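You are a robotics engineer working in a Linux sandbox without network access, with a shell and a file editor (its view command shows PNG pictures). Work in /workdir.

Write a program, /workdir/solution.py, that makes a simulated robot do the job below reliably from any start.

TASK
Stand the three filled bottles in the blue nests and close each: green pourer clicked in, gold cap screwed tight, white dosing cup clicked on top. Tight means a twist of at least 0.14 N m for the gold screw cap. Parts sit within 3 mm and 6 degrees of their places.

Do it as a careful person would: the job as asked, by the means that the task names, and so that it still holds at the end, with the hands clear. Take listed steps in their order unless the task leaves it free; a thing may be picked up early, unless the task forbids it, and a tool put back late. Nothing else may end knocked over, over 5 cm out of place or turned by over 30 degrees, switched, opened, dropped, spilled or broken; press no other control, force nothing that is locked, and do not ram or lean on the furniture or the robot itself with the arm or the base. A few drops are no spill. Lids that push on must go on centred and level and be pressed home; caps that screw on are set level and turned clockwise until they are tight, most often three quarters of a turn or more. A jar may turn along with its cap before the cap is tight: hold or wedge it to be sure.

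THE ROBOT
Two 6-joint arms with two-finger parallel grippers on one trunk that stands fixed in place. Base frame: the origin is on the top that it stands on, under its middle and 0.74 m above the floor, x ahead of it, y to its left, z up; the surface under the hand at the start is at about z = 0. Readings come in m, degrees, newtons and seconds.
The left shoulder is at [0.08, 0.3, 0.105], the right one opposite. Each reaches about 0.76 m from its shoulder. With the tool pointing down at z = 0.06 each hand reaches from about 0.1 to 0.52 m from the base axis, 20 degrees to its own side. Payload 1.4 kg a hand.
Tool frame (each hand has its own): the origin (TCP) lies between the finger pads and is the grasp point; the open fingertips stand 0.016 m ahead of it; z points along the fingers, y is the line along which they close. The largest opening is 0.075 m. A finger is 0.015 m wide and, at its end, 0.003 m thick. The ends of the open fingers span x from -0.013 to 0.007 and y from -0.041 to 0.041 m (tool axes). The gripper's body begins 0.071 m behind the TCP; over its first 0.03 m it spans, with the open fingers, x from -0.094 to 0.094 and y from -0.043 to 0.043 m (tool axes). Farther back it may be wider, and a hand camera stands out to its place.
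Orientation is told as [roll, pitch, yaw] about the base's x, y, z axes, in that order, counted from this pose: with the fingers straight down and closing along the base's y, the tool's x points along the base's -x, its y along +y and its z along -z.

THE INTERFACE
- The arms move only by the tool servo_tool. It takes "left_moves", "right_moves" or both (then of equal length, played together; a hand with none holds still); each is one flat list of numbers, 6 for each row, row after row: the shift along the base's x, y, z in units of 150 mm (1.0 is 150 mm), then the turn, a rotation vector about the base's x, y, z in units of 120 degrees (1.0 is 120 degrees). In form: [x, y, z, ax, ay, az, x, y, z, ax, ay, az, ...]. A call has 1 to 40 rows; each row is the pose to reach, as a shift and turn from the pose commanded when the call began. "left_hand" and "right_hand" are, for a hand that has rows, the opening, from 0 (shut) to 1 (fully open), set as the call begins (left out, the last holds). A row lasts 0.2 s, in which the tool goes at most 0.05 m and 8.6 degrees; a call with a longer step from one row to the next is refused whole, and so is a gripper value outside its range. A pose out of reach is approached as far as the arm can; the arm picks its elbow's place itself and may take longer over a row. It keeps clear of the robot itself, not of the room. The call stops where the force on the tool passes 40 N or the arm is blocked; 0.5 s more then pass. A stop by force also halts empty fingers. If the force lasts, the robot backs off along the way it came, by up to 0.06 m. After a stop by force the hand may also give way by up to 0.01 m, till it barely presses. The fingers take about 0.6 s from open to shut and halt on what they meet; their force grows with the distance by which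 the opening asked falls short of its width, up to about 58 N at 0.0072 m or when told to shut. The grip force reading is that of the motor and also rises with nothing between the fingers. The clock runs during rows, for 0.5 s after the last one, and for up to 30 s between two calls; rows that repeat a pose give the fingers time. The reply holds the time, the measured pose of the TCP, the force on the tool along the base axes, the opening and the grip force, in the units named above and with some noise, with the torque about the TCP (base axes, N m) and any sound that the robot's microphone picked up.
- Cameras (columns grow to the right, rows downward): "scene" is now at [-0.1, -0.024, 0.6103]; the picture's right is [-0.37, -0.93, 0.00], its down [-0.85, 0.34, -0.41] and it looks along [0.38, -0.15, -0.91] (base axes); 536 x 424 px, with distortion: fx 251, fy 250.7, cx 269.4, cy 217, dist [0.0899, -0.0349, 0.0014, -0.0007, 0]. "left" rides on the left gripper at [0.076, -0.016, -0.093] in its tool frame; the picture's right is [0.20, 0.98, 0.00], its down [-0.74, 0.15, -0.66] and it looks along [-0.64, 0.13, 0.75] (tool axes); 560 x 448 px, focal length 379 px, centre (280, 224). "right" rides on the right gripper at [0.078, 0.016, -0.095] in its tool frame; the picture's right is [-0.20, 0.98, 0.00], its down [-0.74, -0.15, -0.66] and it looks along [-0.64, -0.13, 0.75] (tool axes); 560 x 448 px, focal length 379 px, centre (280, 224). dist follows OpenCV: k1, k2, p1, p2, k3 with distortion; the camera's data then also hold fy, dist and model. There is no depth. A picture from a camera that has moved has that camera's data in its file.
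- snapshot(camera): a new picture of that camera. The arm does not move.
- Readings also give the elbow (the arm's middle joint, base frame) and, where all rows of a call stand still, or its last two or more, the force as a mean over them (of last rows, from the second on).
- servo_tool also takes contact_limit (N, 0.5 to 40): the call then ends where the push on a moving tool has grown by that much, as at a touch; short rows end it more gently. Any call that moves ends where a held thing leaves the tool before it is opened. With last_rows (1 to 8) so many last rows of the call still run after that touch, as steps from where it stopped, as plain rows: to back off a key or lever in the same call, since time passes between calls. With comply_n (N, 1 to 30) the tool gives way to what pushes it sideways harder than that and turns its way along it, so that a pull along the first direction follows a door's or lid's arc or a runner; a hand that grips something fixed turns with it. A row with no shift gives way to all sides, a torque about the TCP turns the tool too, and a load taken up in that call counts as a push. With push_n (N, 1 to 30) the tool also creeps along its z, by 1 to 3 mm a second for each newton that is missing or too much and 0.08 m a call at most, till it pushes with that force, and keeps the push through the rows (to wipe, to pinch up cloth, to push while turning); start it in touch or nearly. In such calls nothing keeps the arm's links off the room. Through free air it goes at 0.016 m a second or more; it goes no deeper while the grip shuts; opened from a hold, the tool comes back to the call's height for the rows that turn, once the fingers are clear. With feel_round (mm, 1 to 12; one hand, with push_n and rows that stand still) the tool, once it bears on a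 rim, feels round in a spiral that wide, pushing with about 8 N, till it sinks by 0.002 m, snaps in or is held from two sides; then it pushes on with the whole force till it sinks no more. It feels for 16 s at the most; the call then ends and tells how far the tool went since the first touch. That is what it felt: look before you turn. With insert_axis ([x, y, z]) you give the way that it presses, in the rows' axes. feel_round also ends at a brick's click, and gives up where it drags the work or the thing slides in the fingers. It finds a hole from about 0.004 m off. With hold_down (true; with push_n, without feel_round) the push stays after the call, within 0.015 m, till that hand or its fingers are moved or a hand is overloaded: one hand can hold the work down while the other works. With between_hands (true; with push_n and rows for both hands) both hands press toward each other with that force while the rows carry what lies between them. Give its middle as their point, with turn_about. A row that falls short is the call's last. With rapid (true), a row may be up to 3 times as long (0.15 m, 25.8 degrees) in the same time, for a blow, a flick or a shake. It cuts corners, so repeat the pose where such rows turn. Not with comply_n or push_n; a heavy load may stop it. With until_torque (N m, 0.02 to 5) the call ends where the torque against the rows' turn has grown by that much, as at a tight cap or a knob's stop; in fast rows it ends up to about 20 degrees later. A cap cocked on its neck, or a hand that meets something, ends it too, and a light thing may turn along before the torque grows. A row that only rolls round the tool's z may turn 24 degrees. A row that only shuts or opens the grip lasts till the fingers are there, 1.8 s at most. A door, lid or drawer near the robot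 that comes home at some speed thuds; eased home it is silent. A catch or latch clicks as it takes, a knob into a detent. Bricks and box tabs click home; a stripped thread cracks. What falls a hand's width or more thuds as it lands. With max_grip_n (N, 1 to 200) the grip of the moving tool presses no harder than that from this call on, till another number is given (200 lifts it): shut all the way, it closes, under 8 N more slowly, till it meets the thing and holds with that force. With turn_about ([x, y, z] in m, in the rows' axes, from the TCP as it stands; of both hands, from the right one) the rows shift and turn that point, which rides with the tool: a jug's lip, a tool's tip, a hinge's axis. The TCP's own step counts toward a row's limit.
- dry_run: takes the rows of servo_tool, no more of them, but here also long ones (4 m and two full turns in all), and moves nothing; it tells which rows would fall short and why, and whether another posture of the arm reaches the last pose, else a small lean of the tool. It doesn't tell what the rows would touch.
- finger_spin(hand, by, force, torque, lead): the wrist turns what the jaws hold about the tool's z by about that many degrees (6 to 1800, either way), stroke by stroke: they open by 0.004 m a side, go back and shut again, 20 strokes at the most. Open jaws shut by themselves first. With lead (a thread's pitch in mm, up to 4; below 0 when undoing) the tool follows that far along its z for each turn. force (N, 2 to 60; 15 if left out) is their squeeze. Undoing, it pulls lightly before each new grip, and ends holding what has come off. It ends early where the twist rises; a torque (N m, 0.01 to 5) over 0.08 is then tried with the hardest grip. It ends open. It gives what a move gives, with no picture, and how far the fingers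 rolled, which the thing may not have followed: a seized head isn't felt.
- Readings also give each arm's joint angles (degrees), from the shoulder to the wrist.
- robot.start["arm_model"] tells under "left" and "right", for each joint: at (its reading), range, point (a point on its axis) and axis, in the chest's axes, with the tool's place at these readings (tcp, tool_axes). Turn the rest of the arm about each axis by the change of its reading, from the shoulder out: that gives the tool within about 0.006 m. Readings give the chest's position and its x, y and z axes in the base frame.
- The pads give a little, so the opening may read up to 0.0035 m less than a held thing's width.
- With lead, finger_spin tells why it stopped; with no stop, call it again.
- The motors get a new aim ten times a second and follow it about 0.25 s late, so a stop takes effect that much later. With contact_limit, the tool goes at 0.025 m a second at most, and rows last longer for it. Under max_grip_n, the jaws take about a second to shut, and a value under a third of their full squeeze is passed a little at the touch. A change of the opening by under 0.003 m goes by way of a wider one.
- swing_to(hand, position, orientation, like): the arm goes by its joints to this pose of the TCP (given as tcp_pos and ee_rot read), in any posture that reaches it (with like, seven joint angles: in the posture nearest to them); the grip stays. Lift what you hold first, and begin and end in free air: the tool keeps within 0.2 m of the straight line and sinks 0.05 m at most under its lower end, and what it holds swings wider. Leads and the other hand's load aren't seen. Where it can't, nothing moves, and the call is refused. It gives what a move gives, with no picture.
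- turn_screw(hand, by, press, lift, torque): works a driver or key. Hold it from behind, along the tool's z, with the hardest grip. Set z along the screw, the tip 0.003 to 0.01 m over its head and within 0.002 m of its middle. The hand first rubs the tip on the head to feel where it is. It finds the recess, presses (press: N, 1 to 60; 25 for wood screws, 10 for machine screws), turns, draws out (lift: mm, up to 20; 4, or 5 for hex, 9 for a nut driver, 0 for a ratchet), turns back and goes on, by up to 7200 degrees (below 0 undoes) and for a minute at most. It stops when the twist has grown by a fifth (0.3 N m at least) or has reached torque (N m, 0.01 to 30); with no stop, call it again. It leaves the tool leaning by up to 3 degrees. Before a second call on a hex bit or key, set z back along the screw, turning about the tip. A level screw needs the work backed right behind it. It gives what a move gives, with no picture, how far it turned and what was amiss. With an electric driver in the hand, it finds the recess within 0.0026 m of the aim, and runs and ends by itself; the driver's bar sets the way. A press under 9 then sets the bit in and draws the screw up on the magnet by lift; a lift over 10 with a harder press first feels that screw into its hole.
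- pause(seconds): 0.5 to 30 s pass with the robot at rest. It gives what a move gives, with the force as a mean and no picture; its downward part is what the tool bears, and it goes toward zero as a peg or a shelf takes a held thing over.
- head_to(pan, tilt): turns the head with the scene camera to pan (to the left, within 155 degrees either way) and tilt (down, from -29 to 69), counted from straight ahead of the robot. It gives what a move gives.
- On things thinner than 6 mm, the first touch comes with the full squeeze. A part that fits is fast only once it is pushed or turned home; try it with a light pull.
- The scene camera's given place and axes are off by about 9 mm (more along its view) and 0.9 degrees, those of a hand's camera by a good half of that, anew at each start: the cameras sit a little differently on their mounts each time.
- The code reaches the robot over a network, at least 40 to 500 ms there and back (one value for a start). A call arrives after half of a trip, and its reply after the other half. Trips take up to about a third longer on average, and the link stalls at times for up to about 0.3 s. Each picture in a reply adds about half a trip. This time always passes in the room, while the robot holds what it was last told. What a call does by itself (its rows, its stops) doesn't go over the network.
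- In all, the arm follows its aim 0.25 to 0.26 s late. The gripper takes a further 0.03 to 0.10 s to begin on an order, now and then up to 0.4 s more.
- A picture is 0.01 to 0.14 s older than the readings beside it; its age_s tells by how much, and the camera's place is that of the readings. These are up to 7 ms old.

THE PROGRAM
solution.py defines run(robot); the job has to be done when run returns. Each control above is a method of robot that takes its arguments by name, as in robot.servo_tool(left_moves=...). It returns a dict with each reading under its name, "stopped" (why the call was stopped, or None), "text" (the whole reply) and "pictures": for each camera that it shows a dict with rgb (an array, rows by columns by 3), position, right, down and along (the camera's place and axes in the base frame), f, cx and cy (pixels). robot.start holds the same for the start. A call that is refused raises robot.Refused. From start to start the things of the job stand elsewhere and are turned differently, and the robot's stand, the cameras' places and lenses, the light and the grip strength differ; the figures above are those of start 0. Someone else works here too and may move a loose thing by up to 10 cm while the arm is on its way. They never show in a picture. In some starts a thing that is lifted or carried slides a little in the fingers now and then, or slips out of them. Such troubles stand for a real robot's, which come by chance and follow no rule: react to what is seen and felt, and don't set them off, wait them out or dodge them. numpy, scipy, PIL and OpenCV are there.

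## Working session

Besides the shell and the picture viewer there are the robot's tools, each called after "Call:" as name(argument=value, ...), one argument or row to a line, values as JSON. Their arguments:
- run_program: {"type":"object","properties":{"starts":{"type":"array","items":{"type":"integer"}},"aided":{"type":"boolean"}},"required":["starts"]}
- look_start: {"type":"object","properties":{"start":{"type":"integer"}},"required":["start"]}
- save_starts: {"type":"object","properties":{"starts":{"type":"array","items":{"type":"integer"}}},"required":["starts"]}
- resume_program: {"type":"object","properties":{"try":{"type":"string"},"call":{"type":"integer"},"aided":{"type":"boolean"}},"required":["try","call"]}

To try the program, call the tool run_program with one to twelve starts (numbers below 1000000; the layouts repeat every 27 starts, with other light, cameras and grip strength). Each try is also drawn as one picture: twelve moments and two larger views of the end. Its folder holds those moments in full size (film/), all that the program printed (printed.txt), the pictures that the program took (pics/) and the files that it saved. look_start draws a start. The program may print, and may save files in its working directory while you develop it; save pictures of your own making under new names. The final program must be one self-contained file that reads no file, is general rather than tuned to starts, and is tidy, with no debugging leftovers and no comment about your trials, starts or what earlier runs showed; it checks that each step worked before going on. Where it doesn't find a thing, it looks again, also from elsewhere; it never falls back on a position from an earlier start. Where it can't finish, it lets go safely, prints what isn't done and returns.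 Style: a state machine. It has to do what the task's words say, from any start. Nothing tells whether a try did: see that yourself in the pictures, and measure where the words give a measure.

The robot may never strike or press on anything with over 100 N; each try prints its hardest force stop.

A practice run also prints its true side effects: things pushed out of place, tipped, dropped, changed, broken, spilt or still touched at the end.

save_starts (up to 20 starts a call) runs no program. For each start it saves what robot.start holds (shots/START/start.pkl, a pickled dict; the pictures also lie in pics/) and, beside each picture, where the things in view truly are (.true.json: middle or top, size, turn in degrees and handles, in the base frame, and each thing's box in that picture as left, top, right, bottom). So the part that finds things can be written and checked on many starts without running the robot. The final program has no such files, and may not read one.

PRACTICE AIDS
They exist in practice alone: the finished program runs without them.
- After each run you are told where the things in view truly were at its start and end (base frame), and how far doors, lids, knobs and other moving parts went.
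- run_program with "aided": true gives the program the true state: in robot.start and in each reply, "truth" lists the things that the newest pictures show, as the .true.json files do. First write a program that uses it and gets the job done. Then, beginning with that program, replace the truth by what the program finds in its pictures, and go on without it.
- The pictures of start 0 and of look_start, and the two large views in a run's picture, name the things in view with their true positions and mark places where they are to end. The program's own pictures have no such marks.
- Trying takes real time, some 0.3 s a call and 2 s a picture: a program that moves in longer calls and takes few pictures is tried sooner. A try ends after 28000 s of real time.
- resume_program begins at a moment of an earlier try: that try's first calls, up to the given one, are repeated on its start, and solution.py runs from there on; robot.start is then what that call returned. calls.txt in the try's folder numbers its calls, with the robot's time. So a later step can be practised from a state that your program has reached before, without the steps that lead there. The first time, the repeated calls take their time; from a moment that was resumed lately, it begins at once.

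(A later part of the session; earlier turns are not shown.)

Call:
run_program(
  starts=[235,187,162,20,228,229,275,259,216,232,170,178],
  aided=true,
)

```text
start 235: the program ran to its end; ended at 1182 s after 800 calls; force stops 0; side effects: none; picture: runs/053_start235/film.png
truly, at the start (base frame, m): filled amber bottle middle [0.32, -0.03, 0.047], turned -78.0 degrees; filled amber bottle middle [0.293, 0.051, 0.047], turned -130.0 degrees; filled amber bottle middle [0.056, -0.079, 0.047], turned -55.0 degrees; green pourer middle [0.033, -0.45, 0.013], turned 177.0 degrees; gold screw cap middle [0.099, -0.453, 0.016], turned 177.0 degrees; white dosing cup middle [0.165, -0.457, 0.017], turned 177.0 degrees; green pourer middle [0.03, -0.516, 0.013], turned 177.0 degrees; gold screw cap middle [0.096, -0.519, 0.016], turned 177.0 degrees; white dosing cup middle [0.162, -0.522, 0.017], turned 177.0 degrees; green pourer middle [0.027, -0.582, 0.013], turned 177.0 degrees; gold screw cap middle [0.092, -0.585, 0.016], turned 177.0 degrees; white dosing cup middle [0.158, -0.588, 0.017], turned 177.0 degrees; leaflet middle [0.417, -0.328, 0.133], turned -82.0 degrees; grey closure tray middle [0.096, -0.519, 0.006], turned -93.0 degrees
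truly, at the end (base frame, m): filled amber bottle middle [0.196, -0.2, 0.055], turned -137.0 degrees; filled amber bottle middle [0.195, -0.101, 0.055], turned -116.0 degrees; white dosing cup middle [0.195, -0.3, 0.103], turned -142.0 degrees; white dosing cup middle [0.196, -0.2, 0.103], turned -101.0 degrees; white dosing cup middle [0.195, -0.101, 0.103], turned -67.0 degrees; grey closure tray middle [0.096, -0.519, 0.006], turned -93.0 degrees; leaflet middle [0.417, -0.328, 0.133], turned -82.0 degrees
All three bottles stand closed in their nests.

start 187: the program ran to its end; ended at 1091 s after 811 calls; force stops 0; side effects: none; picture: runs/053_start187/film.png
truly, at the start (base frame, m): filled amber bottle middle [0.02, -0.474, 0.047], turned 102.0 degrees; filled amber bottle middle [0.116, -0.537, 0.047], turned 68.0 degrees; filled amber bottle middle [0.291, -0.412, 0.047], turned 106.0 degrees; green pourer middle [0.246, -0.048, 0.013], turned -16.0 degrees; gold screw cap middle [0.182, -0.029, 0.016], turned -16.0 degrees; white dosing cup middle [0.119, -0.011, 0.017], turned -16.0 degrees; gold screw cap middle [0.201, 0.034, 0.016], turned -16.0 degrees; white dosing cup middle [0.137, 0.052, 0.017], turned -16.0 degrees; green pourer middle [0.282, 0.079, 0.013], turned -16.0 degrees; gold screw cap middle [0.219, 0.098, 0.016], turned -16.0 degrees; white dosing cup middle [0.155, 0.116, 0.017], turned -16.0 degrees; grey closure tray middle [0.201, 0.034, 0.006], turned 74.0 degrees
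truly, at the end (base frame, m): filled amber bottle middle [0.155, -0.15, 0.055], turned -115.0 degrees; filled amber bottle middle [0.155, -0.251, 0.055], turned 156.0 degrees; filled amber bottle middle [0.156, -0.35, 0.055], turned 57.0 degrees; white dosing cup middle [0.156, -0.35, 0.103], turned -137.0 degrees; white dosing cup middle [0.155, -0.251, 0.103], turned -83.0 degrees; white dosing cup middle [0.155, -0.15, 0.103], turned -52.0 degrees; syrup bottle middle [0.13, 0.805, 0.048], turned 5.0 degrees; syrup bottle middle [0.205, 0.805, 0.048], turned 170.0 degrees; leaflet middle [-0.145, -0.378, 0.133], turned 96.0 degrees; syrup bottle middle [0.28, 0.805, 0.048], turned 30.0 degrees; syrup bottle middle [0.13, 0.88, 0.048], turned 65.0 degrees; syrup bottle middle [0.205, 0.88, 0.048], turned 100.0 degrees; syrup bottle middle [0.28, 0.88, 0.048], turned 125.0 degrees
All three bottles stand closed in their nests.

start 162: the program ran to its end; ended at 1328 s after 812 calls; force stops 0; side effects: none; picture: runs/053_start162/film.png
truly, at the start (base frame, m): filled amber bottle middle [0.254, 0.073, 0.047], turned -89.0 degrees; filled amber bottle middle [0.192, 0.159, 0.047], turned -102.0 degrees; filled amber bottle middle [0.096, 0.071, 0.047], turned -64.0 degrees; green pourer middle [0.178, -0.485, 0.013], turned -173.0 degrees; gold screw cap middle [0.244, -0.477, 0.016], turned -173.0 degrees; white dosing cup middle [0.309, -0.469, 0.017], turned -173.0 degrees; green pourer middle [0.186, -0.55, 0.013], turned -173.0 degrees; gold screw cap middle [0.252, -0.543, 0.016], turned -173.0 degrees; white dosing cup middle [0.317, -0.535, 0.017], turned -173.0 degrees; green pourer middle [0.194, -0.616, 0.013],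 turned -173.0 degrees; gold screw cap middle [0.26, -0.608, 0.016], turned -173.0 degrees; white dosing cup middle [0.325, -0.6, 0.017], turned -173.0 degrees; grey closure tray middle [0.252, -0.543, 0.006], turned -83.0 degrees
truly, at the end (base frame, m): filled amber bottle middle [0.195, -0.2, 0.055], turned -128.0 degrees; filled amber bottle middle [0.194, -0.1, 0.055], turned -48.0 degrees; filled amber bottle middle [0.195, -0.3, 0.055], turned -161.0 degrees; white dosing cup middle [0.195, -0.3, 0.103], turned -141.0 degrees; white dosing cup middle [0.195, -0.2, 0.103], turned -111.0 degrees; white dosing cup middle [0.194, -0.1, 0.103], turned -85.0 degrees; grey closure tray middle [0.252, -0.543, 0.006], turned -83.0 degrees; leaflet middle [0.437, -0.156, 0.133], turned -84.0 degrees
All three bottles stand closed in their nests.

start 20: the program ran to its end; ended at 1110 s after 803 calls; force stops 0; side effects: none; picture: runs/053_start20/film.png
truly, at the start (base frame, m): filled amber bottle middle [0.239, 0.087, 0.047], turned -99.0 degrees; filled amber bottle middle [0.17, 0.162, 0.047], turned -162.0 degrees; filled amber bottle middle [0.163, 0.093, 0.047], turned -107.0 degrees; green pourer middle [0.083, -0.453, 0.013], turned -178.0 degrees; gold screw cap middle [0.149, -0.45, 0.016], turned -178.0 degrees; white dosing cup middle [0.215, -0.447, 0.017], turned -178.0 degrees; green pourer middle [0.086, -0.519, 0.013], turned -178.0 degrees; gold screw cap middle [0.152, -0.516, 0.016], turned -178.0 degrees; white dosing cup middle [0.218, -0.513, 0.017], turned -178.0 degrees; green pourer middle [0.088, -0.584, 0.013], turned -178.0 degrees; gold screw cap middle [0.154, -0.582, 0.016], turned -178.0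 degrees; white dosing cup middle [0.22, -0.579, 0.017], turned -178.0 degrees; grey closure tray middle [0.152, -0.516, 0.006], turned -88.0 degrees
truly, at the end (base frame, m): filled amber bottle middle [0.196, -0.3, 0.055], turned -162.0 degrees; filled amber bottle middle [0.195, -0.2, 0.055], turned -164.0 degrees; white dosing cup middle [0.196, -0.3, 0.103], turned -150.0 degrees; white dosing cup middle [0.195, -0.2, 0.103], turned -107.0 degrees; grey closure tray middle [0.152, -0.516, 0.006], turned -88.0 degrees; leaflet middle [0.424, -0.225, 0.133], turned -87.0 degrees; blue keeper plate middle [0.275, 0.93, 0.02], turned -86.0 degrees
All three bottles stand closed in their nests.

start 228: the program ran to its end; ended at 1291 s after 844 calls; force stops 0; side effects: none; picture: runs/053_start228/film.png
truly, at the start (base frame, m): filled amber bottle middle [0.199, -0.02, 0.047], turned -74.0 degrees; filled amber bottle middle [0.201, 0.105, 0.047], turned -132.0 degrees; filled amber bottle middle [0.104, -0.066, 0.047], turned -53.0 degrees; green pourer middle [0.016, -0.491, 0.013], turned -160.0 degrees; gold screw cap middle [0.078, -0.469, 0.016], turned -160.0 degrees; white dosing cup middle [0.14, -0.447, 0.017], turned -160.0 degrees; green pourer middle [0.038, -0.553, 0.013], turned -160.0 degrees; gold screw cap middle [0.1, -0.531, 0.016], turned -160.0 degrees; white dosing cup middle [0.162, -0.509, 0.017], turned -160.0 degrees; green pourer middle [0.06, -0.615, 0.013], turned -160.0 degrees; gold screw cap middle [0.122, -0.593, 0.016], turned -160.0 degrees; white dosing cup middle [0.184, -0.571, 0.017], turned -160.0 degrees; leaflet middle [0.481, -0.184, 0.133], turned -81.0 degrees; grey closure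 tray middle [0.1, -0.531, 0.006], turned -70.0 degrees
truly, at the end (base frame, m): filled amber bottle middle [0.195, -0.2, 0.055], turned -119.0 degrees; filled amber bottle middle [0.195, -0.3, 0.055], turned -162.0 degrees; white dosing cup middle [0.195, -0.3, 0.103], turned -117.0 degrees; white dosing cup middle [0.195, -0.2, 0.103], turned -79.0 degrees; grey closure tray middle [0.1, -0.531, 0.006], turned -70.0 degrees; blue keeper plate middle [0.275, 0.93, 0.02], turned -86.0 degrees; leaflet middle [0.481, -0.184, 0.133], turned -81.0 degrees
All three bottles stand closed in their nests.

start 229: the program ran to its end; ended at 1106 s after 794 calls; force stops 0; side effects: none; picture: runs/053_start229/film.png
truly, at the start (base frame, m): filled amber bottle middle [0.229, 0.013, 0.047], turned -74.0 degrees; filled amber bottle middle [0.104, 0.13, 0.047], turned -147.0 degrees; filled amber bottle middle [0.152, -0.002, 0.047], turned -108.0 degrees; green pourer middle [0.077, -0.459, 0.013], turned -173.0 degrees; gold screw cap middle [0.142, -0.451, 0.016], turned -173.0 degrees; white dosing cup middle [0.208, -0.443, 0.017], turned -173.0 degrees; green pourer middle [0.085, -0.525, 0.013], turned -173.0 degrees; gold screw cap middle [0.15, -0.516, 0.016], turned -173.0 degrees; white dosing cup middle [0.216, -0.508, 0.017], turned -173.0 degrees; green pourer middle [0.093, -0.59, 0.013], turned -173.0 degrees; gold screw cap middle [0.159, -0.582, 0.016], turned -173.0 degrees; white dosing cup middle [0.224, -0.574, 0.017], turned -173.0 degrees; grey closure tray middle [0.15, -0.516, 0.006], turned -83.0 degrees
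truly, at the end (base frame, m): filled amber bottle middle [0.195, -0.299, 0.055], turned -163.0 degrees; filled amber bottle middle [0.195, -0.1, 0.055], turned -137.0 degrees; white dosing cup middle [0.195, -0.299, 0.103], turned -144.0 degrees; white dosing cup middle [0.195, -0.1, 0.103], turned -71.0 degrees; grey closure tray middle [0.15, -0.516, 0.006], turned -83.0 degrees; leaflet middle [0.419, -0.169, 0.133], turned -91.0 degrees; blue keeper plate middle [0.275, 0.93, 0.02], turned -86.0 degrees
All three bottles stand closed in their nests.

start 275: the program ran to its end; ended at 1180 s after 782 calls; force stops 0; side effects: none; picture: runs/053_start275/film.png
truly, at the start (base frame, m): filled amber bottle middle [0.207, -0.051, 0.047], turned -91.0 degrees; filled amber bottle middle [0.178, 0.099, 0.047], turned -124.0 degrees; filled amber bottle middle [0.051, -0.076, 0.047], turned -91.0 degrees; green pourer middle [0.059, -0.508, 0.013], turned 169.0 degrees; gold screw cap middle [0.124, -0.52, 0.016], turned 169.0 degrees; white dosing cup middle [0.189, -0.533, 0.017], turned 169.0 degrees; green pourer middle [0.047, -0.573, 0.013], turned 169.0 degrees; gold screw cap middle [0.111, -0.585, 0.016], turned 169.0 degrees; white dosing cup middle [0.176, -0.597, 0.017], turned 169.0 degrees; green pourer middle [0.034, -0.637, 0.013], turned 169.0 degrees; gold screw cap middle [0.099, -0.65, 0.016], turned 169.0 degrees; white dosing cup middle [0.164, -0.662, 0.017], turned 169.0 degrees; leaflet middle [0.407, -0.288, 0.133], turned -92.0 degrees; grey closure tray middle [0.111, -0.585, 0.006], turned -101.0 degrees
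truly, at the end (base frame, m): filled amber bottle middle [0.196, -0.25, 0.055], turned -164.0 degrees; filled amber bottle middle [0.195, -0.351, 0.055], turned 127.0 degrees; filled amber bottle middle [0.195, -0.149, 0.055], turned -76.0 degrees; white dosing cup middle [0.196, -0.25, 0.103], turned -129.0 degrees; white dosing cup middle [0.195, -0.351, 0.103], turned -159.0 degrees; white dosing cup middle [0.195, -0.149, 0.103], turned -86.0 degrees; grey closure tray middle [0.111, -0.585, 0.006], turned -101.0 degrees; leaflet middle [0.407, -0.288, 0.133], turned -92.0 degrees; blue keeper plate middle [0.275, 0.88, 0.02], turned -86.0 degrees
All three bottles stand closed in their nests.

start 259: the program ran to its end; ended at 1259 s after 865 calls; force stops 0; side effects: none; picture: runs/053_start259/film.png
truly, at the start (base frame, m): filled amber bottle middle [0.15, 0.018, 0.047], turned 132.0 degrees; filled amber bottle middle [0.046, -0.093, 0.047], turned 41.0 degrees; filled amber bottle middle [0.33, 0.002, 0.047], turned 99.0 degrees; green pourer middle [0.292, 0.544, 0.013], turned 16.0 degrees; gold screw cap middle [0.228, 0.526, 0.016], turned 16.0 degrees; white dosing cup middle [0.164, 0.508, 0.017], turned 16.0 degrees; green pourer middle [0.274, 0.607, 0.013], turned 16.0 degrees; gold screw cap middle [0.21, 0.59, 0.016], turned 16.0 degrees; white dosing cup middle [0.147, 0.572, 0.017], turned 16.0 degrees; green pourer middle [0.256, 0.671, 0.013], turned 16.0 degrees; gold screw cap middle [0.193, 0.653, 0.016], turned 16.0 degrees; white dosing cup middle [0.129, 0.636, 0.017], turned 16.0 degrees; grey closure tray middle [0.21, 0.59, 0.006], turned 106.0 degrees
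truly, at the end (base frame, m): filled amber bottle middle [0.155, 0.35, 0.055], turned -115.0 degrees; filled amber bottle middle [0.154, 0.15, 0.055], turned 133.0 degrees; filled amber bottle middle [0.156, 0.25, 0.055], turned 131.0 degrees; white dosing cup middle [0.156, 0.25, 0.103], turned -53.0 degrees; white dosing cup middle [0.154, 0.15, 0.103], turned -111.0 degrees; grey closure tray middle [0.21, 0.59, 0.006], turned 106.0 degrees; leaflet middle [-0.144, 0.338, 0.133], turned 98.0 degrees; blue keeper plate middle [0.075, -0.88, 0.02], turned 94.0 degrees
All three bottles stand closed in their nests.

start 216: the program ran to its end; ended at 1442 s after 859 calls; force stops 0; side effects: none; picture: runs/053_start216/film.png
truly, at the start (base frame, m): filled amber bottle middle [0.254, 0.073, 0.047], turned -89.0 degrees; filled amber bottle middle [0.192, 0.159, 0.047], turned -102.0 degrees; filled amber bottle middle [0.096, 0.071, 0.047], turned -64.0 degrees; green pourer middle [0.178, -0.485, 0.013], turned -173.0 degrees; gold screw cap middle [0.244, -0.477, 0.016], turned -173.0 degrees; white dosing cup middle [0.309, -0.469, 0.017], turned -173.0 degrees; green pourer middle [0.186, -0.55, 0.013], turned -173.0 degrees; gold screw cap middle [0.252, -0.543, 0.016], turned -173.0 degrees; white dosing cup middle [0.317, -0.535, 0.017], turned -173.0 degrees; green pourer middle [0.194, -0.616, 0.013], turned -173.0 degrees; gold screw cap middle [0.26, -0.608, 0.016], turned -173.0 degrees; white dosing cup middle [0.325, -0.6, 0.017], turned -173.0 degrees; grey closure tray middle [0.252, -0.543, 0.006], turned -83.0 degrees
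truly, at the end (base frame, m): filled amber bottle middle [0.195, -0.2, 0.055], turned -137.0 degrees; filled amber bottle middle [0.194, -0.1, 0.055], turned -48.0 degrees; filled amber bottle middle [0.195, -0.3, 0.055], turned 170.0 degrees; white dosing cup middle [0.195, -0.3, 0.103], turned -141.0 degrees; white dosing cup middle [0.195, -0.2, 0.103], turned -110.0 degrees; white dosing cup middle [0.194, -0.1, 0.103], turned -95.0 degrees; grey closure tray middle [0.252, -0.543, 0.006], turned -83.0 degrees; leaflet middle [0.437, -0.156, 0.133], turned -84.0 degrees
All three bottles stand closed in their nests.

start 232: the program ran to its end; ended at 1328 s after 825 calls; force stops 0; side effects: none; picture: runs/053_start232/film.png
truly, at the start (base frame, m): filled amber bottle middle [0.15, 0.018, 0.047], turned 132.0 degrees; filled amber bottle middle [0.33, 0.002, 0.047], turned 99.0 degrees; green pourer middle [0.292, 0.544, 0.013], turned 16.0 degrees; gold screw cap middle [0.228, 0.526, 0.016], turned 16.0 degrees; white dosing cup middle [0.164, 0.508, 0.017], turned 16.0 degrees; green pourer middle [0.274, 0.607, 0.013], turned 16.0 degrees; gold screw cap middle [0.21, 0.59, 0.016], turned 16.0 degrees; white dosing cup middle [0.147, 0.572, 0.017], turned 16.0 degrees; green pourer middle [0.256, 0.671, 0.013], turned 16.0 degrees; gold screw cap middle [0.193, 0.653, 0.016], turned 16.0 degrees; white dosing cup middle [0.129, 0.636, 0.017], turned 16.0 degrees; grey closure tray middle [0.21, 0.59, 0.006], turned 106.0 degrees
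truly, at the end (base frame, m): filled amber bottle middle [0.155, 0.25, 0.055], turned -163.0 degrees; filled amber bottle middle [0.154, 0.15, 0.055], turned 85.0 degrees; filled amber bottle middle [0.155, 0.351, 0.055], turned -161.0 degrees; white dosing cup middle [0.155, 0.25, 0.103], turned -57.0 degrees; white dosing cup middle [0.155, 0.351, 0.103], turned -13.0 degrees; white dosing cup middle [0.154, 0.15, 0.103], turned -110.0 degrees; grey closure tray middle [0.21, 0.59, 0.006], turned 106.0 degrees; leaflet middle [-0.144, 0.338, 0.133], turned 98.0 degrees; blue keeper plate middle [0.075, -0.88, 0.02], turned 94.0 degrees
All three bottles stand closed in their nests.

start 170: the program ran to its end; ended at 1093 s after 770 calls; force stops 0; side effects: none; picture: runs/053_start170/film.png
truly, at the start (base frame, m): filled amber bottle middle [0.025, -0.504, 0.047], turned 75.0 degrees; filled amber bottle middle [0.275, -0.607, 0.047], turned 89.0 degrees; filled amber bottle middle [0.349, -0.472, 0.047], turned 103.0 degrees; green pourer middle [0.267, -0.049, 0.013], turned -28.0 degrees; gold screw cap middle [0.209, -0.018, 0.016], turned -28.0 degrees; white dosing cup middle [0.15, 0.013, 0.017], turned -28.0 degrees; green pourer middle [0.298, 0.009, 0.013], turned -28.0 degrees; gold screw cap middle [0.24, 0.04, 0.016], turned -28.0 degrees; white dosing cup middle [0.182, 0.071, 0.017], turned -28.0 degrees; green pourer middle [0.329, 0.067, 0.013], turned -28.0 degrees; gold screw cap middle [0.271, 0.099, 0.016], turned -28.0 degrees; white dosing cup middle [0.213, 0.13, 0.017], turned -28.0 degrees; grey closure tray middle [0.24, 0.04, 0.006], turned 62.0 degrees
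truly, at the end (base frame, m): filled amber bottle middle [0.155, -0.249, 0.055], turned 179.0 degrees; filled amber bottle middle [0.154, -0.15, 0.055], turned 175.0 degrees; filled amber bottle middle [0.155, -0.35, 0.055], turned 95.0 degrees; white dosing cup middle [0.155, -0.249, 0.103], turned -91.0 degrees; white dosing cup middle [0.154, -0.15, 0.103], turned -26.0 degrees; syrup bottle middle [0.13, 0.805, 0.048], turned 5.0 degrees; syrup bottle middle [0.205, 0.805, 0.048], turned 170.0 degrees; syrup bottle middle [0.28, 0.805, 0.048], turned 30.0 degrees; syrup bottle middle [0.13, 0.88, 0.048], turned 65.0 degrees; syrup bottle middle [0.205, 0.88, 0.048], turned 100.0 degrees; syrup bottle middle [0.28, 0.88, 0.048], turned 125.0 degrees; leaflet middle [-0.148, -0.253, 0.133], turned 91.0 degrees
All three bottles stand closed in their nests.

start 178: the program ran to its end; ended at 1473 s after 830 calls; force stops 0; side effects: none; picture: runs/053_start178/film.png
truly, at the start (base frame, m): filled amber bottle middle [0.046, -0.093, 0.047], turned 41.0 degrees; green pourer middle [0.292, 0.544, 0.013], turned 16.0 degrees; gold screw cap middle [0.228, 0.526, 0.016], turned 16.0 degrees; white dosing cup middle [0.164, 0.508, 0.017], turned 16.0 degrees; green pourer middle [0.274, 0.607, 0.013], turned 16.0 degrees; gold screw cap middle [0.21, 0.59, 0.016], turned 16.0 degrees; white dosing cup middle [0.147, 0.572, 0.017], turned 16.0 degrees; green pourer middle [0.256, 0.671, 0.013], turned 16.0 degrees; gold screw cap middle [0.193, 0.653, 0.016], turned 16.0 degrees; white dosing cup middle [0.129, 0.636, 0.017], turned 16.0 degrees; grey closure tray middle [0.21, 0.59, 0.006], turned 106.0 degrees
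truly, at the end (base frame, m): filled amber bottle middle [0.155, 0.349, 0.055], turned -89.0 degrees; filled amber bottle middle [0.156, 0.15, 0.055], turned 133.0 degrees; filled amber bottle middle [0.155, 0.249, 0.055], turned 130.0 degrees; white dosing cup middle [0.155, 0.349, 0.103], turned -5.0 degrees; white dosing cup middle [0.155, 0.249, 0.103], turned -72.0 degrees; white dosing cup middle [0.156, 0.15, 0.103], turned -108.0 degrees; grey closure tray middle [0.21, 0.59, 0.006], turned 106.0 degrees; leaflet middle [-0.144, 0.338, 0.133], turned 98.0 degrees; blue keeper plate middle [0.075, -0.88, 0.02], turned 94.0 degrees
All three bottles stand closed in their nests.
```

```bash
cd /workdir && ls runs | tail -30 && python dev/summ.py 053 && ls -la solution.py src && cat solution.py | head
```

```text
047_start162
047_start163
047_start164
047_start165
047_start166
047_start167
048_start168
048_start170
048_start171
048_start173
048_start175
048_start177
048_start178
048_start183
048_start184
048_start185
048_start187
048_start190
053_start162
053_start170
053_start178
053_start187
053_start20
053_start216
053_start228
053_start229
053_start232
053_start235
053_start259
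053_start275
053_start162 [search] B B B P P P CsssTsTsTs CsssTsTsTs CwsssTsTsTs D Dww^ Dw turn [540, 541, 540] net clicks 6
053_start170  B B B P P P Cs4TsTsTs Cs4TsTsTs Cs4TsTsTs D Dww D turn [540, 539, 540] net clicks 6
053_start178  Bww^ B B P[poke] P P Cws4TsTsTs Cs4TsTsTs Cws4TsTsTs Dww^w D D turn [540, 540, 541] net clicks 6
053_start187 [search] B B B P P P CsssTsTsTs CwsssTsTssTsTsTs CsssTsTsTs Dw D D turn [540, 540, 540] net clicks 6
053_start20 [search] B B B P P P CwsssTsTsTs CwsssTsTsTs Cs4TsTsTs D D Dw turn [540, 540, 541] net clicks 6
053_start216  B B B P P P CsssTsTssTsTsTs Cs4TsTsTs Cs4TsTsTs D D D turn [540, 540, 540] net clicks 6
053_start228  B B B P P P[search] CsssTsTssTsTsTs Cws4TsTsTs Cws4TsTsTs D D D turn [540, 539, 540] net clicks 6
053_start229 [search] B B B P P P CwsssTsTsTs Cs4TsTsTs Cs4TsTsTs D D Dw turn [540, 540, 540] net clicks 6
053_start232  B B B P[search] P P P Cs4TsTsTs Cwws4TsTsTs Cs5TsTss D D Dw turn [540, 539, 539] net clicks 6
053_start235  B B[search] B P P P CsssTsTsTs CsssTsTsTs CsssTsTsTs D[search] Dww^w Dw turn [540, 540, 540] net clicks 6
053_start259 [search] B B B P P[poke] P Cws4TsTsTs Cs4TsTsTs Cww^ws4TsTsTs D D D turn [540, 541, 540] net clicks 6
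053_start275  B B B P P P Cws4TsTsTs Cs4TsTsTs Cs4TsTsTs D D D turn [540, 541, 540] net clicks 6
-rw-r--r-- 1 agent agent   90 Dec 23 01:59 solution.py

src:
total 108
drwxr-xr-x 3 agent agent  4096 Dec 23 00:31 .
drwxr-xr-x 8 agent agent  4096 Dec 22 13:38 ..
drwxr-xr-x 2 agent agent  4096 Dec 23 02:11 __pycache__
-rw-r--r-- 1 agent agent  5158 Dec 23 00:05 p1_kin.py
-rw-r--r-- 1 agent agent 17236 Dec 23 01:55 p2_vision.py
-rw-r--r-- 1 agent agent 12277 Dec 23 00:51 p3_calib.py
-rw-r--r-- 1 agent agent 13601 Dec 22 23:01 p4_arm.py
-rw-r--r-- 1 agent agent 39398 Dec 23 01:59 p5_job.py
import sys;sys.path[:0]=['/workdir/dev']
import harness
harness.PEEK=True
run=harness.run
```

```bash
cd /workdir && grep -n "turned\|halt\|range\|==" runs/053_start232/trace.txt | awk '/screw cap/{c++} {print}' | tail -75 | cut -c1-200 | head -50
```

```text
268: 530   825   turned side 9 yaw -43 Tz -0.02 F[ 0.6  0.  -0. ] off [  -0.9    0.5 -112.6] op 0.0426 T rel 262 bottle -157 tilt 0 z 0.09
269: 536   836   turned side 1 yaw 31 Tz -0.01 F[  3.1 -14.5 -19.5] off [  -1.6    9.8 -111.7] op 0.0269 T rel 262 bottle -157 tilt 6 z 0.09
270: 538   849   turned side 1 yaw -43 Tz 0.11 F[  1.3 -14.5 -17.7] off [  -2.1   11.9 -111.9] op 0.0269 T rel 336 bottle -158 tilt 6 z 0.089
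271: 541   855   turned side 9 yaw -43 Tz -0.02 F[ 0.5 -0.3 -1. ] off [  -1.1    0.1 -113. ] op 0.043 T rel 337 bottle -157 tilt 0 z 0.09
272: 547   866   turned side 1 yaw 31 Tz -0.01 F[  2.8 -14.2 -17.8] off [  -1.6    9.5 -111.3] op 0.0265 T rel 337 bottle -156 tilt 5 z 0.089
273: 548   876   halt ('stopped in row 27 (left hand): the torque grew by the amount asked; the commanded pose is now the measured one',)
274: 549   876   turned side 1 yaw -14 Tz 0.07 F[ 0.  -0.6  0.3] off [  -0.4    5.8 -115.7] op 0.0265 T rel 22 bottle -157 tilt 5 z 0.092
275: 552   879   turned side 9 yaw -14 Tz -0.01 F[-0.2  0.6 -1.5] off [  -3.3    3.2 -111.5] op 0.0426 T rel 22 bottle -157 tilt 0 z 0.089
276: 560   891   turned side 1 yaw -14 Tz 0.06 F[  0.9 -15.8 -22.2] off [  -1.6   11.1 -111.9] op 0.0265 T rel 22 bottle -158 tilt 6 z 0.088
277: 561   895   halt ('stopped in row 8 (left hand): the torque grew by the amount asked; the commanded pose is now the measured one',)
278: 562   895   turned side 1 yaw -21 Tz 0.08 F[ 0.6 -1.1 -1. ] off [   0.3    6.5 -117.1] op 0.0265 T rel 27 bottle -158 tilt 5 z 0.092
279: 565   898   turned side 9 yaw -21 Tz 0.02 F[ 0.2  1.1 -2.3] off [  -2.2    3.3 -111.3] op 0.0423 T rel 27 bottle -158 tilt 0 z 0.089
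280: 572   910   turned side 1 yaw 31 Tz 0.11 F[  2.6 -12.6 -22.8] off [  -2.4    8.8 -111.6] op 0.0268 T rel 27 bottle -158 tilt 5 z 0.088
281: 573   913   halt ('stopped in row 5 (left hand): the torque grew by the amount asked; the commanded pose is now the measured one',)
282: 574   913   turned side 1 yaw 30 Tz 0.07 F[ 0.1 -0.7  1.4] off [  -0.1    5.1 -115.3] op 0.0268 T rel 26 bottle -160 tilt 5 z 0.09
283: 577   916   turned side 9 yaw 30 Tz 0.03 F[-0.4 -0.1 -0.7] off [  -4.3    1.9 -112.5] op 0.0431 T rel 26 bottle -161 tilt 0 z 0.089
284: 577   916 == inspect screw cap tcp[150.9 354.1 111.9] bottle0 pourer0 cap1 cup3
288: 579   918 == choose screw cap tcp[153.2 357.4 141.1] bottle0 pourer0 cap1 cup3
289: 579   918 == approach screw cap tcp[153.2 357.4 141.1] bottle0 pourer0 cap1 cup3
290: 585   927 == pick screw cap tcp[187.6 655.   86.4] bottle0 pourer0 cap1 cup3
293: 594   940 == carry screw cap tcp[189.2 651.6  92.3] bottle0 pourer0 cap0 cup3
294: 599   954 == insert screw cap tcp[145.8 150.2 142.4] bottle0 pourer0 cap0 cup3
308: 613   970 == inspect screw cap tcp[146.8 148.  114.8] bottle0 pourer0 cap0 cup3
312: 615   972 == screw screw cap tcp[148.2 146.8 144. ] bottle0 pourer0 cap0 cup3
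313: 623   976   range [ 125.3 -124.7]
314: 627   985   turned side 0 yaw 14 Tz -0.04 F[ -0.7   1.9 -19. ] off [  -1.    -1.8 -111.6] op 0.0268 T rel 221 bottle 121 tilt 1 z 0.094
315: 629   992   turned side 0 yaw -134 Tz 0.02 F[  2.1  -1.1 -17.3] off [  -1.4    2.4 -110.2] op 0.0268 T rel 7 bottle 120 tilt 1 z 0.092
316: 632   995   turned side 9 yaw -134 Tz 0.01 F[0.4 1.  0.1] off [  -0.1    1.8 -112.3] op 0.0431 T rel 7 bottle 120 tilt 0 z 0.093
317: 636  1006   turned side 0 yaw 14 Tz -0.04 F[ -0.3   2.7 -19.6] off [  -1.5   -1.4 -111.3] op 0.0265 T rel 6 bottle 121 tilt 1 z 0.092
318: 638  1013   turned side 0 yaw -134 Tz 0.06 F[  0.6   0.6 -17.5] off [  -1.2    2.7 -110. ] op 0.0264 T rel 153 bottle 121 tilt 1 z 0.091
319: 641  1017   turned side 9 yaw -134 Tz 0.01 F[-0.4  0.3  0.5] off [  -0.4    2.1 -112.2] op 0.0424 T rel 153 bottle 121 tilt 0 z 0.091
320: 641  1017 == tighten screw cap tcp[146.3 147.9 112.9] bottle0 pourer0 cap0 cup3
321: 647  1017   range [  66.9 -123.1]
322: 653  1017   range [ 96.9 -63.1]
323: 659  1032   turned side 1 yaw -23 Tz 0.04 F[  1.3 -14.4 -19.1] off [   2.7   11.3 -113.6] op 0.0268 T rel 153 bottle 119 tilt 4 z 0.091
324: 661  1041   turned side 1 yaw -97 Tz 0.01 F[  3.4 -12.2 -18.1] off [   1.9   14.3 -113.3] op 0.0267 T rel 224 bottle 115 tilt 5 z 0.09
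325: 664  1046   turned side 9 yaw -97 Tz -0.04 F[-0.7  1.  -1.4] off [  -0.4    0.9 -113.4] op 0.0427 T rel 224 bottle 115 tilt 0 z 0.091
326: 670  1057   turned side 1 yaw -23 Tz 0.00 F[  1.9 -12.6 -16.6] off [   1.3   11.7 -112.6] op 0.0269 T rel 224 bottle 115 tilt 5 z 0.09
327: 672  1068   turned side 1 yaw -98 Tz 0.09 F[  2.7 -11.5 -18.3] off [  -0.3   14.7 -112.1] op 0.0269 T rel 295 bottle 112 tilt 6 z 0.089
328: 675  1073   turned side 9 yaw -98 Tz -0.01 F[-0.5  1.1 -1.4] off [  -1.4    1.3 -113. ] op 0.0432 T rel 296 bottle 113 tilt 0 z 0.09
329: 681  1084   turned side 1 yaw -23 Tz -0.01 F[  1.1 -12.9 -18.3] off [   2.8   12.  -113. ] op 0.0267 T rel 297 bottle 113 tilt 5 z 0.09
330: 683  1093   turned side 1 yaw -98 Tz 0.04 F[  1.5 -12.4 -21.3] off [   1.1   14.3 -112.7] op 0.0267 T rel 11 bottle 112 tilt 5 z 0.089
331: 686  1098   turned side 9 yaw -98 Tz -0.02 F[-0.4  1.1 -0.2] off [   0.     1.1 -113.8] op 0.0427 T rel 11 bottle 112 tilt 0 z 0.089
332: 692  1110   turned side 1 yaw -23 Tz 0.03 F[  0.6 -10.9 -17.5] off [   1.6   12.  -113.4] op 0.027 T rel 12 bottle 113 tilt 5 z 0.089
333: 693  1117   halt ('stopped in row 20 (left hand): the torque grew by the amount asked; the commanded pose is now the measured one',)
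334: 694  1117   turned side 1 yaw -56 Tz 0.05 F[-0.  -1.   0.5] off [   0.8    8.1 -115.2] op 0.0271 T rel 41 bottle 110 tilt 4 z 0.09
335: 697  1120   turned side 9 yaw -56 Tz -0.02 F[-0.2 -0.7 -0.8] off [  -1.1    2.  -112.3] op 0.0431 T rel 41 bottle 110 tilt 0 z 0.089
336: 704  1131   turned side 1 yaw -56 Tz 0.08 F[  2.4 -13.9 -19.9] off [   1.3   12.7 -112.2] op 0.0269 T rel 41 bottle 109 tilt 5 z 0.088
337: 705  1136   halt ('stopped in row 11 (left hand): the torque grew by the amount asked; the commanded pose is now the measured one',)
338: 706  1136   turned side 1 yaw -67 Tz 0.05 F[-1.2 -1.  -1.5] off [  -0.     8.5 -114. ] op 0.0265 T rel 41 bottle 110 tilt 4 z 0.089
```

```bash
cd /workdir && grep -n "== \|faint\|grasp\|gripped" runs/053_start235/trace.txt | cut -c1-170 | grep -n -B4 -A6 "search" | head -60; echo; grep -n "== \|faint\|grasp\|gripped" runs/053_start228/trace.txt | cut -c1-170 | grep -B5 -A5 "search"
```

```text
18-50: 119   183 == choose bottle tcp[ 195.1 -202.2  128. ] bottle1 pourer3 cap3 cup3
19-51: 119   183 == approach bottle tcp[ 195.1 -202.2  128. ] bottle1 pourer3 cap3 cup3
20-52: 124   189   faint (True, np.float64(0.399927504451139))
21-53: 124   189 == choose bottle tcp[289.   46.8 126.5] bottle1 pourer3 cap3 cup3
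22:54: 124   189 == search bottle tcp[289.   46.8 126.5] bottle1 pourer3 cap3 cup3
23-55: 128   195 == approach bottle tcp[ 159.7 -126.4  189.9] bottle1 pourer3 cap3 cup3
24-56: 133   202 == pick bottle tcp[304.7  47.1 126.7] bottle1 pourer3 cap4 cup3
25-57: 135   205   grasp m0.96 s1.00 moved [ 1.9  0.  -1.8] in tool [-2.6 -0.4 49. ] op 0.0602 yaw -30 pitch 0 r 0.425
26-58: 141   213   gripped m0.97 s0.64 moved [ 0.6 -1.3 -0.2] in tool [ 0.1 -1.2 49.4] op 0.0342 yaw -30 pitch 0 r 0.426
27-59: 142   217 == carry bottle tcp[308.8  46.5 135.5] bottle0 pourer3 cap4 cup3
28-60: 147   223 == insert bottle tcp[ 192.5 -102.3  111.2] bottle0 pourer3 cap4 cup3
--
95-350: 685  1015 == choose dosing cup tcp[ 190.  -301.8  156.9] bottle0 pourer0 cap1 cup2
96-351: 685  1015 == approach dosing cup tcp[ 190.  -301.8  156.9] bottle0 pourer0 cap1 cup2
97-352: 690  1022   faint (False, 0.0)
98-353: 690  1022 == choose dosing cup tcp[ 157.  -525.4   87.2] bottle0 pourer0 cap1 cup1
99:354: 690  1022 == search dosing cup tcp[ 157.  -525.4   87.2] bottle0 pourer0 cap1 cup1
100-355: 707  1038 == approach dosing cup tcp[ 104.5 -464.8  161.1] bottle0 pourer0 cap1 cup2
101-356: 711  1043 == pick dosing cup tcp[ 117.3 -468.9   88. ] bottle0 pourer0 cap1 cup2
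102-357: 713  1045   grasp m0.90 s1.00 moved [-0.7  0.8 -0.5] in tool [ 0.2  0.3 23.5] op 0.0599 yaw 0 pitch 0 r 0.179
103-358: 716  1050   gripped m0.94 s0.77 moved [-0.4 -0.   1.7] in tool [ 0.1  0.1 20.6] op 0.0336 yaw 0 pitch 0 r 0.178
104-359: 717  1053 == carry dosing cup tcp[ 117.5 -469.4   92.9] bottle0 pourer0 cap1 cup1
105-360: 720  1060 == insert dosing cup tcp[ 191.3 -201.6  146.7] bottle0 pourer0 cap1 cup1

127: 245   373   gripped m0.87 s0.59 moved [-0.6 -0.2 -0. ] in tool [ 0.1 -0.1 28.4] op 0.0204 yaw -0 pitch 0 r 0.318
128: 246   376 == carry pourer tcp[  65.6 -619.5  101.7] bottle0 pourer0 cap3 cup3
129: 251   389 == insert pourer tcp[ 203.7 -102.9  141.3] bottle0 pourer0 cap3 cup3
141: 263   403 == inspect pourer tcp[ 206.2 -103.3  119.9] bottle0 pourer0 cap3 cup3
145: 265   404 == choose pourer tcp[ 206.2 -102.4  135.6] bottle0 pourer0 cap3 cup3
146: 265   404 == search screw cap tcp[ 206.2 -102.4  135.6] bottle0 pourer0 cap3 cup3
147: 274   417 == approach screw cap tcp[ 105.5 -466.5  161.8] bottle0 pourer0 cap3 cup3
148: 279   423 == pick screw cap tcp[ 105.5 -535.3   88. ] bottle0 pourer0 cap3 cup3
149: 281   426   grasp m0.74 s1.00 moved [-0.6  1.1 -0.2] in tool [ 3.  -0.8 24.3] op 0.0524 yaw -15 pitch 0 r 0.241
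150: 284   430   gripped m0.94 s0.54 moved [-0.3  0.2 -0. ] in tool [ 0.3 -0.2 21.3] op 0.0269 yaw -15 pitch 0 r 0.238
151: 285   433 == carry screw cap tcp[ 106.5 -533.9   92. ] bottle0 pourer0 cap2 cup3
```

View /workdir/runs/053_start235/film.png

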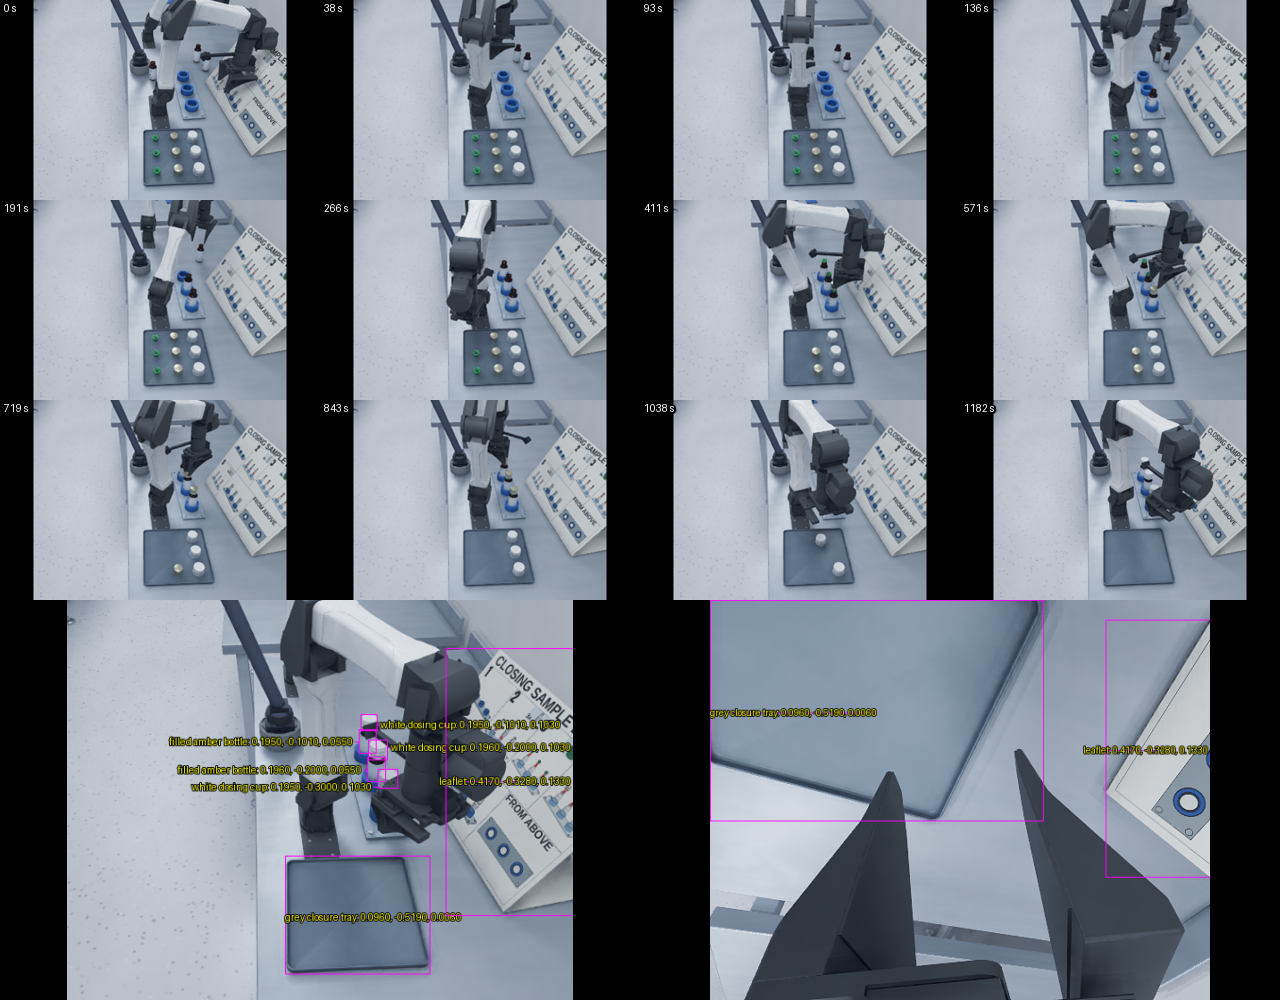

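```bash
cd /workdir && sed -n 336,352p runs/053_start232/trace.txt | cut -c1-200
```

```text
 704  1131   turned side 1 yaw -56 Tz 0.08 F[  2.4 -13.9 -19.9] off [   1.3   12.7 -112.2] op 0.0269 T rel 41 bottle 109 tilt 5 z 0.088
 705  1136   halt ('stopped in row 11 (left hand): the torque grew by the amount asked; the commanded pose is now the measured one',)
 706  1136   turned side 1 yaw -67 Tz 0.05 F[-1.2 -1.  -1.5] off [  -0.     8.5 -114. ] op 0.0265 T rel 41 bottle 110 tilt 4 z 0.089
 709  1139   turned side 9 yaw -67 Tz 0.03 F[-0.4 -0.4 -0.5] off [  -1.8    1.7 -112.7] op 0.0425 T rel 40 bottle 108 tilt 0 z 0.089
 716  1150   turned side 1 yaw -23 Tz 0.13 F[  2.8 -15.4 -19.7] off [   1.9   11.8 -112.6] op 0.0272 T rel 41 bottle 108 tilt 5 z 0.089
 718  1157   turned side 1 yaw -48 Tz 0.34 F[  3.3 -13.6 -18.8] off [  -0.4   12.4 -112.6] op 0.0272 T rel 41 bottle 88 tilt 5 z 0.089
 721  1161   turned side 9 yaw -48 Tz -0.02 F[ 0.1  0.3 -0.9] off [  -1.3    0.9 -113. ] op 0.043 T rel 40 bottle 85 tilt 0 z 0.089
 721  1161 == inspect screw cap tcp[146.7 149.2 113.8] bottle0 pourer0 cap0 cup3
 723  1163   target nest m0.94 s0.71 rel nest [0.2 0.6 0.6]
 723  1163   target bottle m0.95 s0.52 rel nest [0.2 0.7 8.6]
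 723  1163   mounted m0.71 [-0.2 -0.3 87.5] own [-0.4 -0.2 87.7] T[gold [0.155, 0.15, 0.101] yaw45 tilt0 z0.089]
 723  1163 == choose screw cap tcp[150.7 148.5 142.3] bottle0 pourer0 cap0 cup3
 723  1163 == approach dosing cup tcp[150.7 148.5 142.3] bottle0 pourer0 cap0 cup3
 729  1174 == pick dosing cup tcp[160.1 509.   86.2] bottle0 pourer0 cap0 cup3
 731  1177   grasp m0.98 s1.00 moved [ 0.2 -0.3 -0.2] in tool [ 2.  -0.4 23.2] op 0.059 yaw 0 pitch 0 r 0.232
 737  1186   gripped m0.88 s0.77 moved [1.3 1.9 1. ] in tool [-0.9  0.7 22.4] op 0.0327 yaw 0 pitch 0 r 0.231
 738  1189 == carry dosing cup tcp[161.3 509.8  94.9] bottle0 pourer0 cap0 cup2
```

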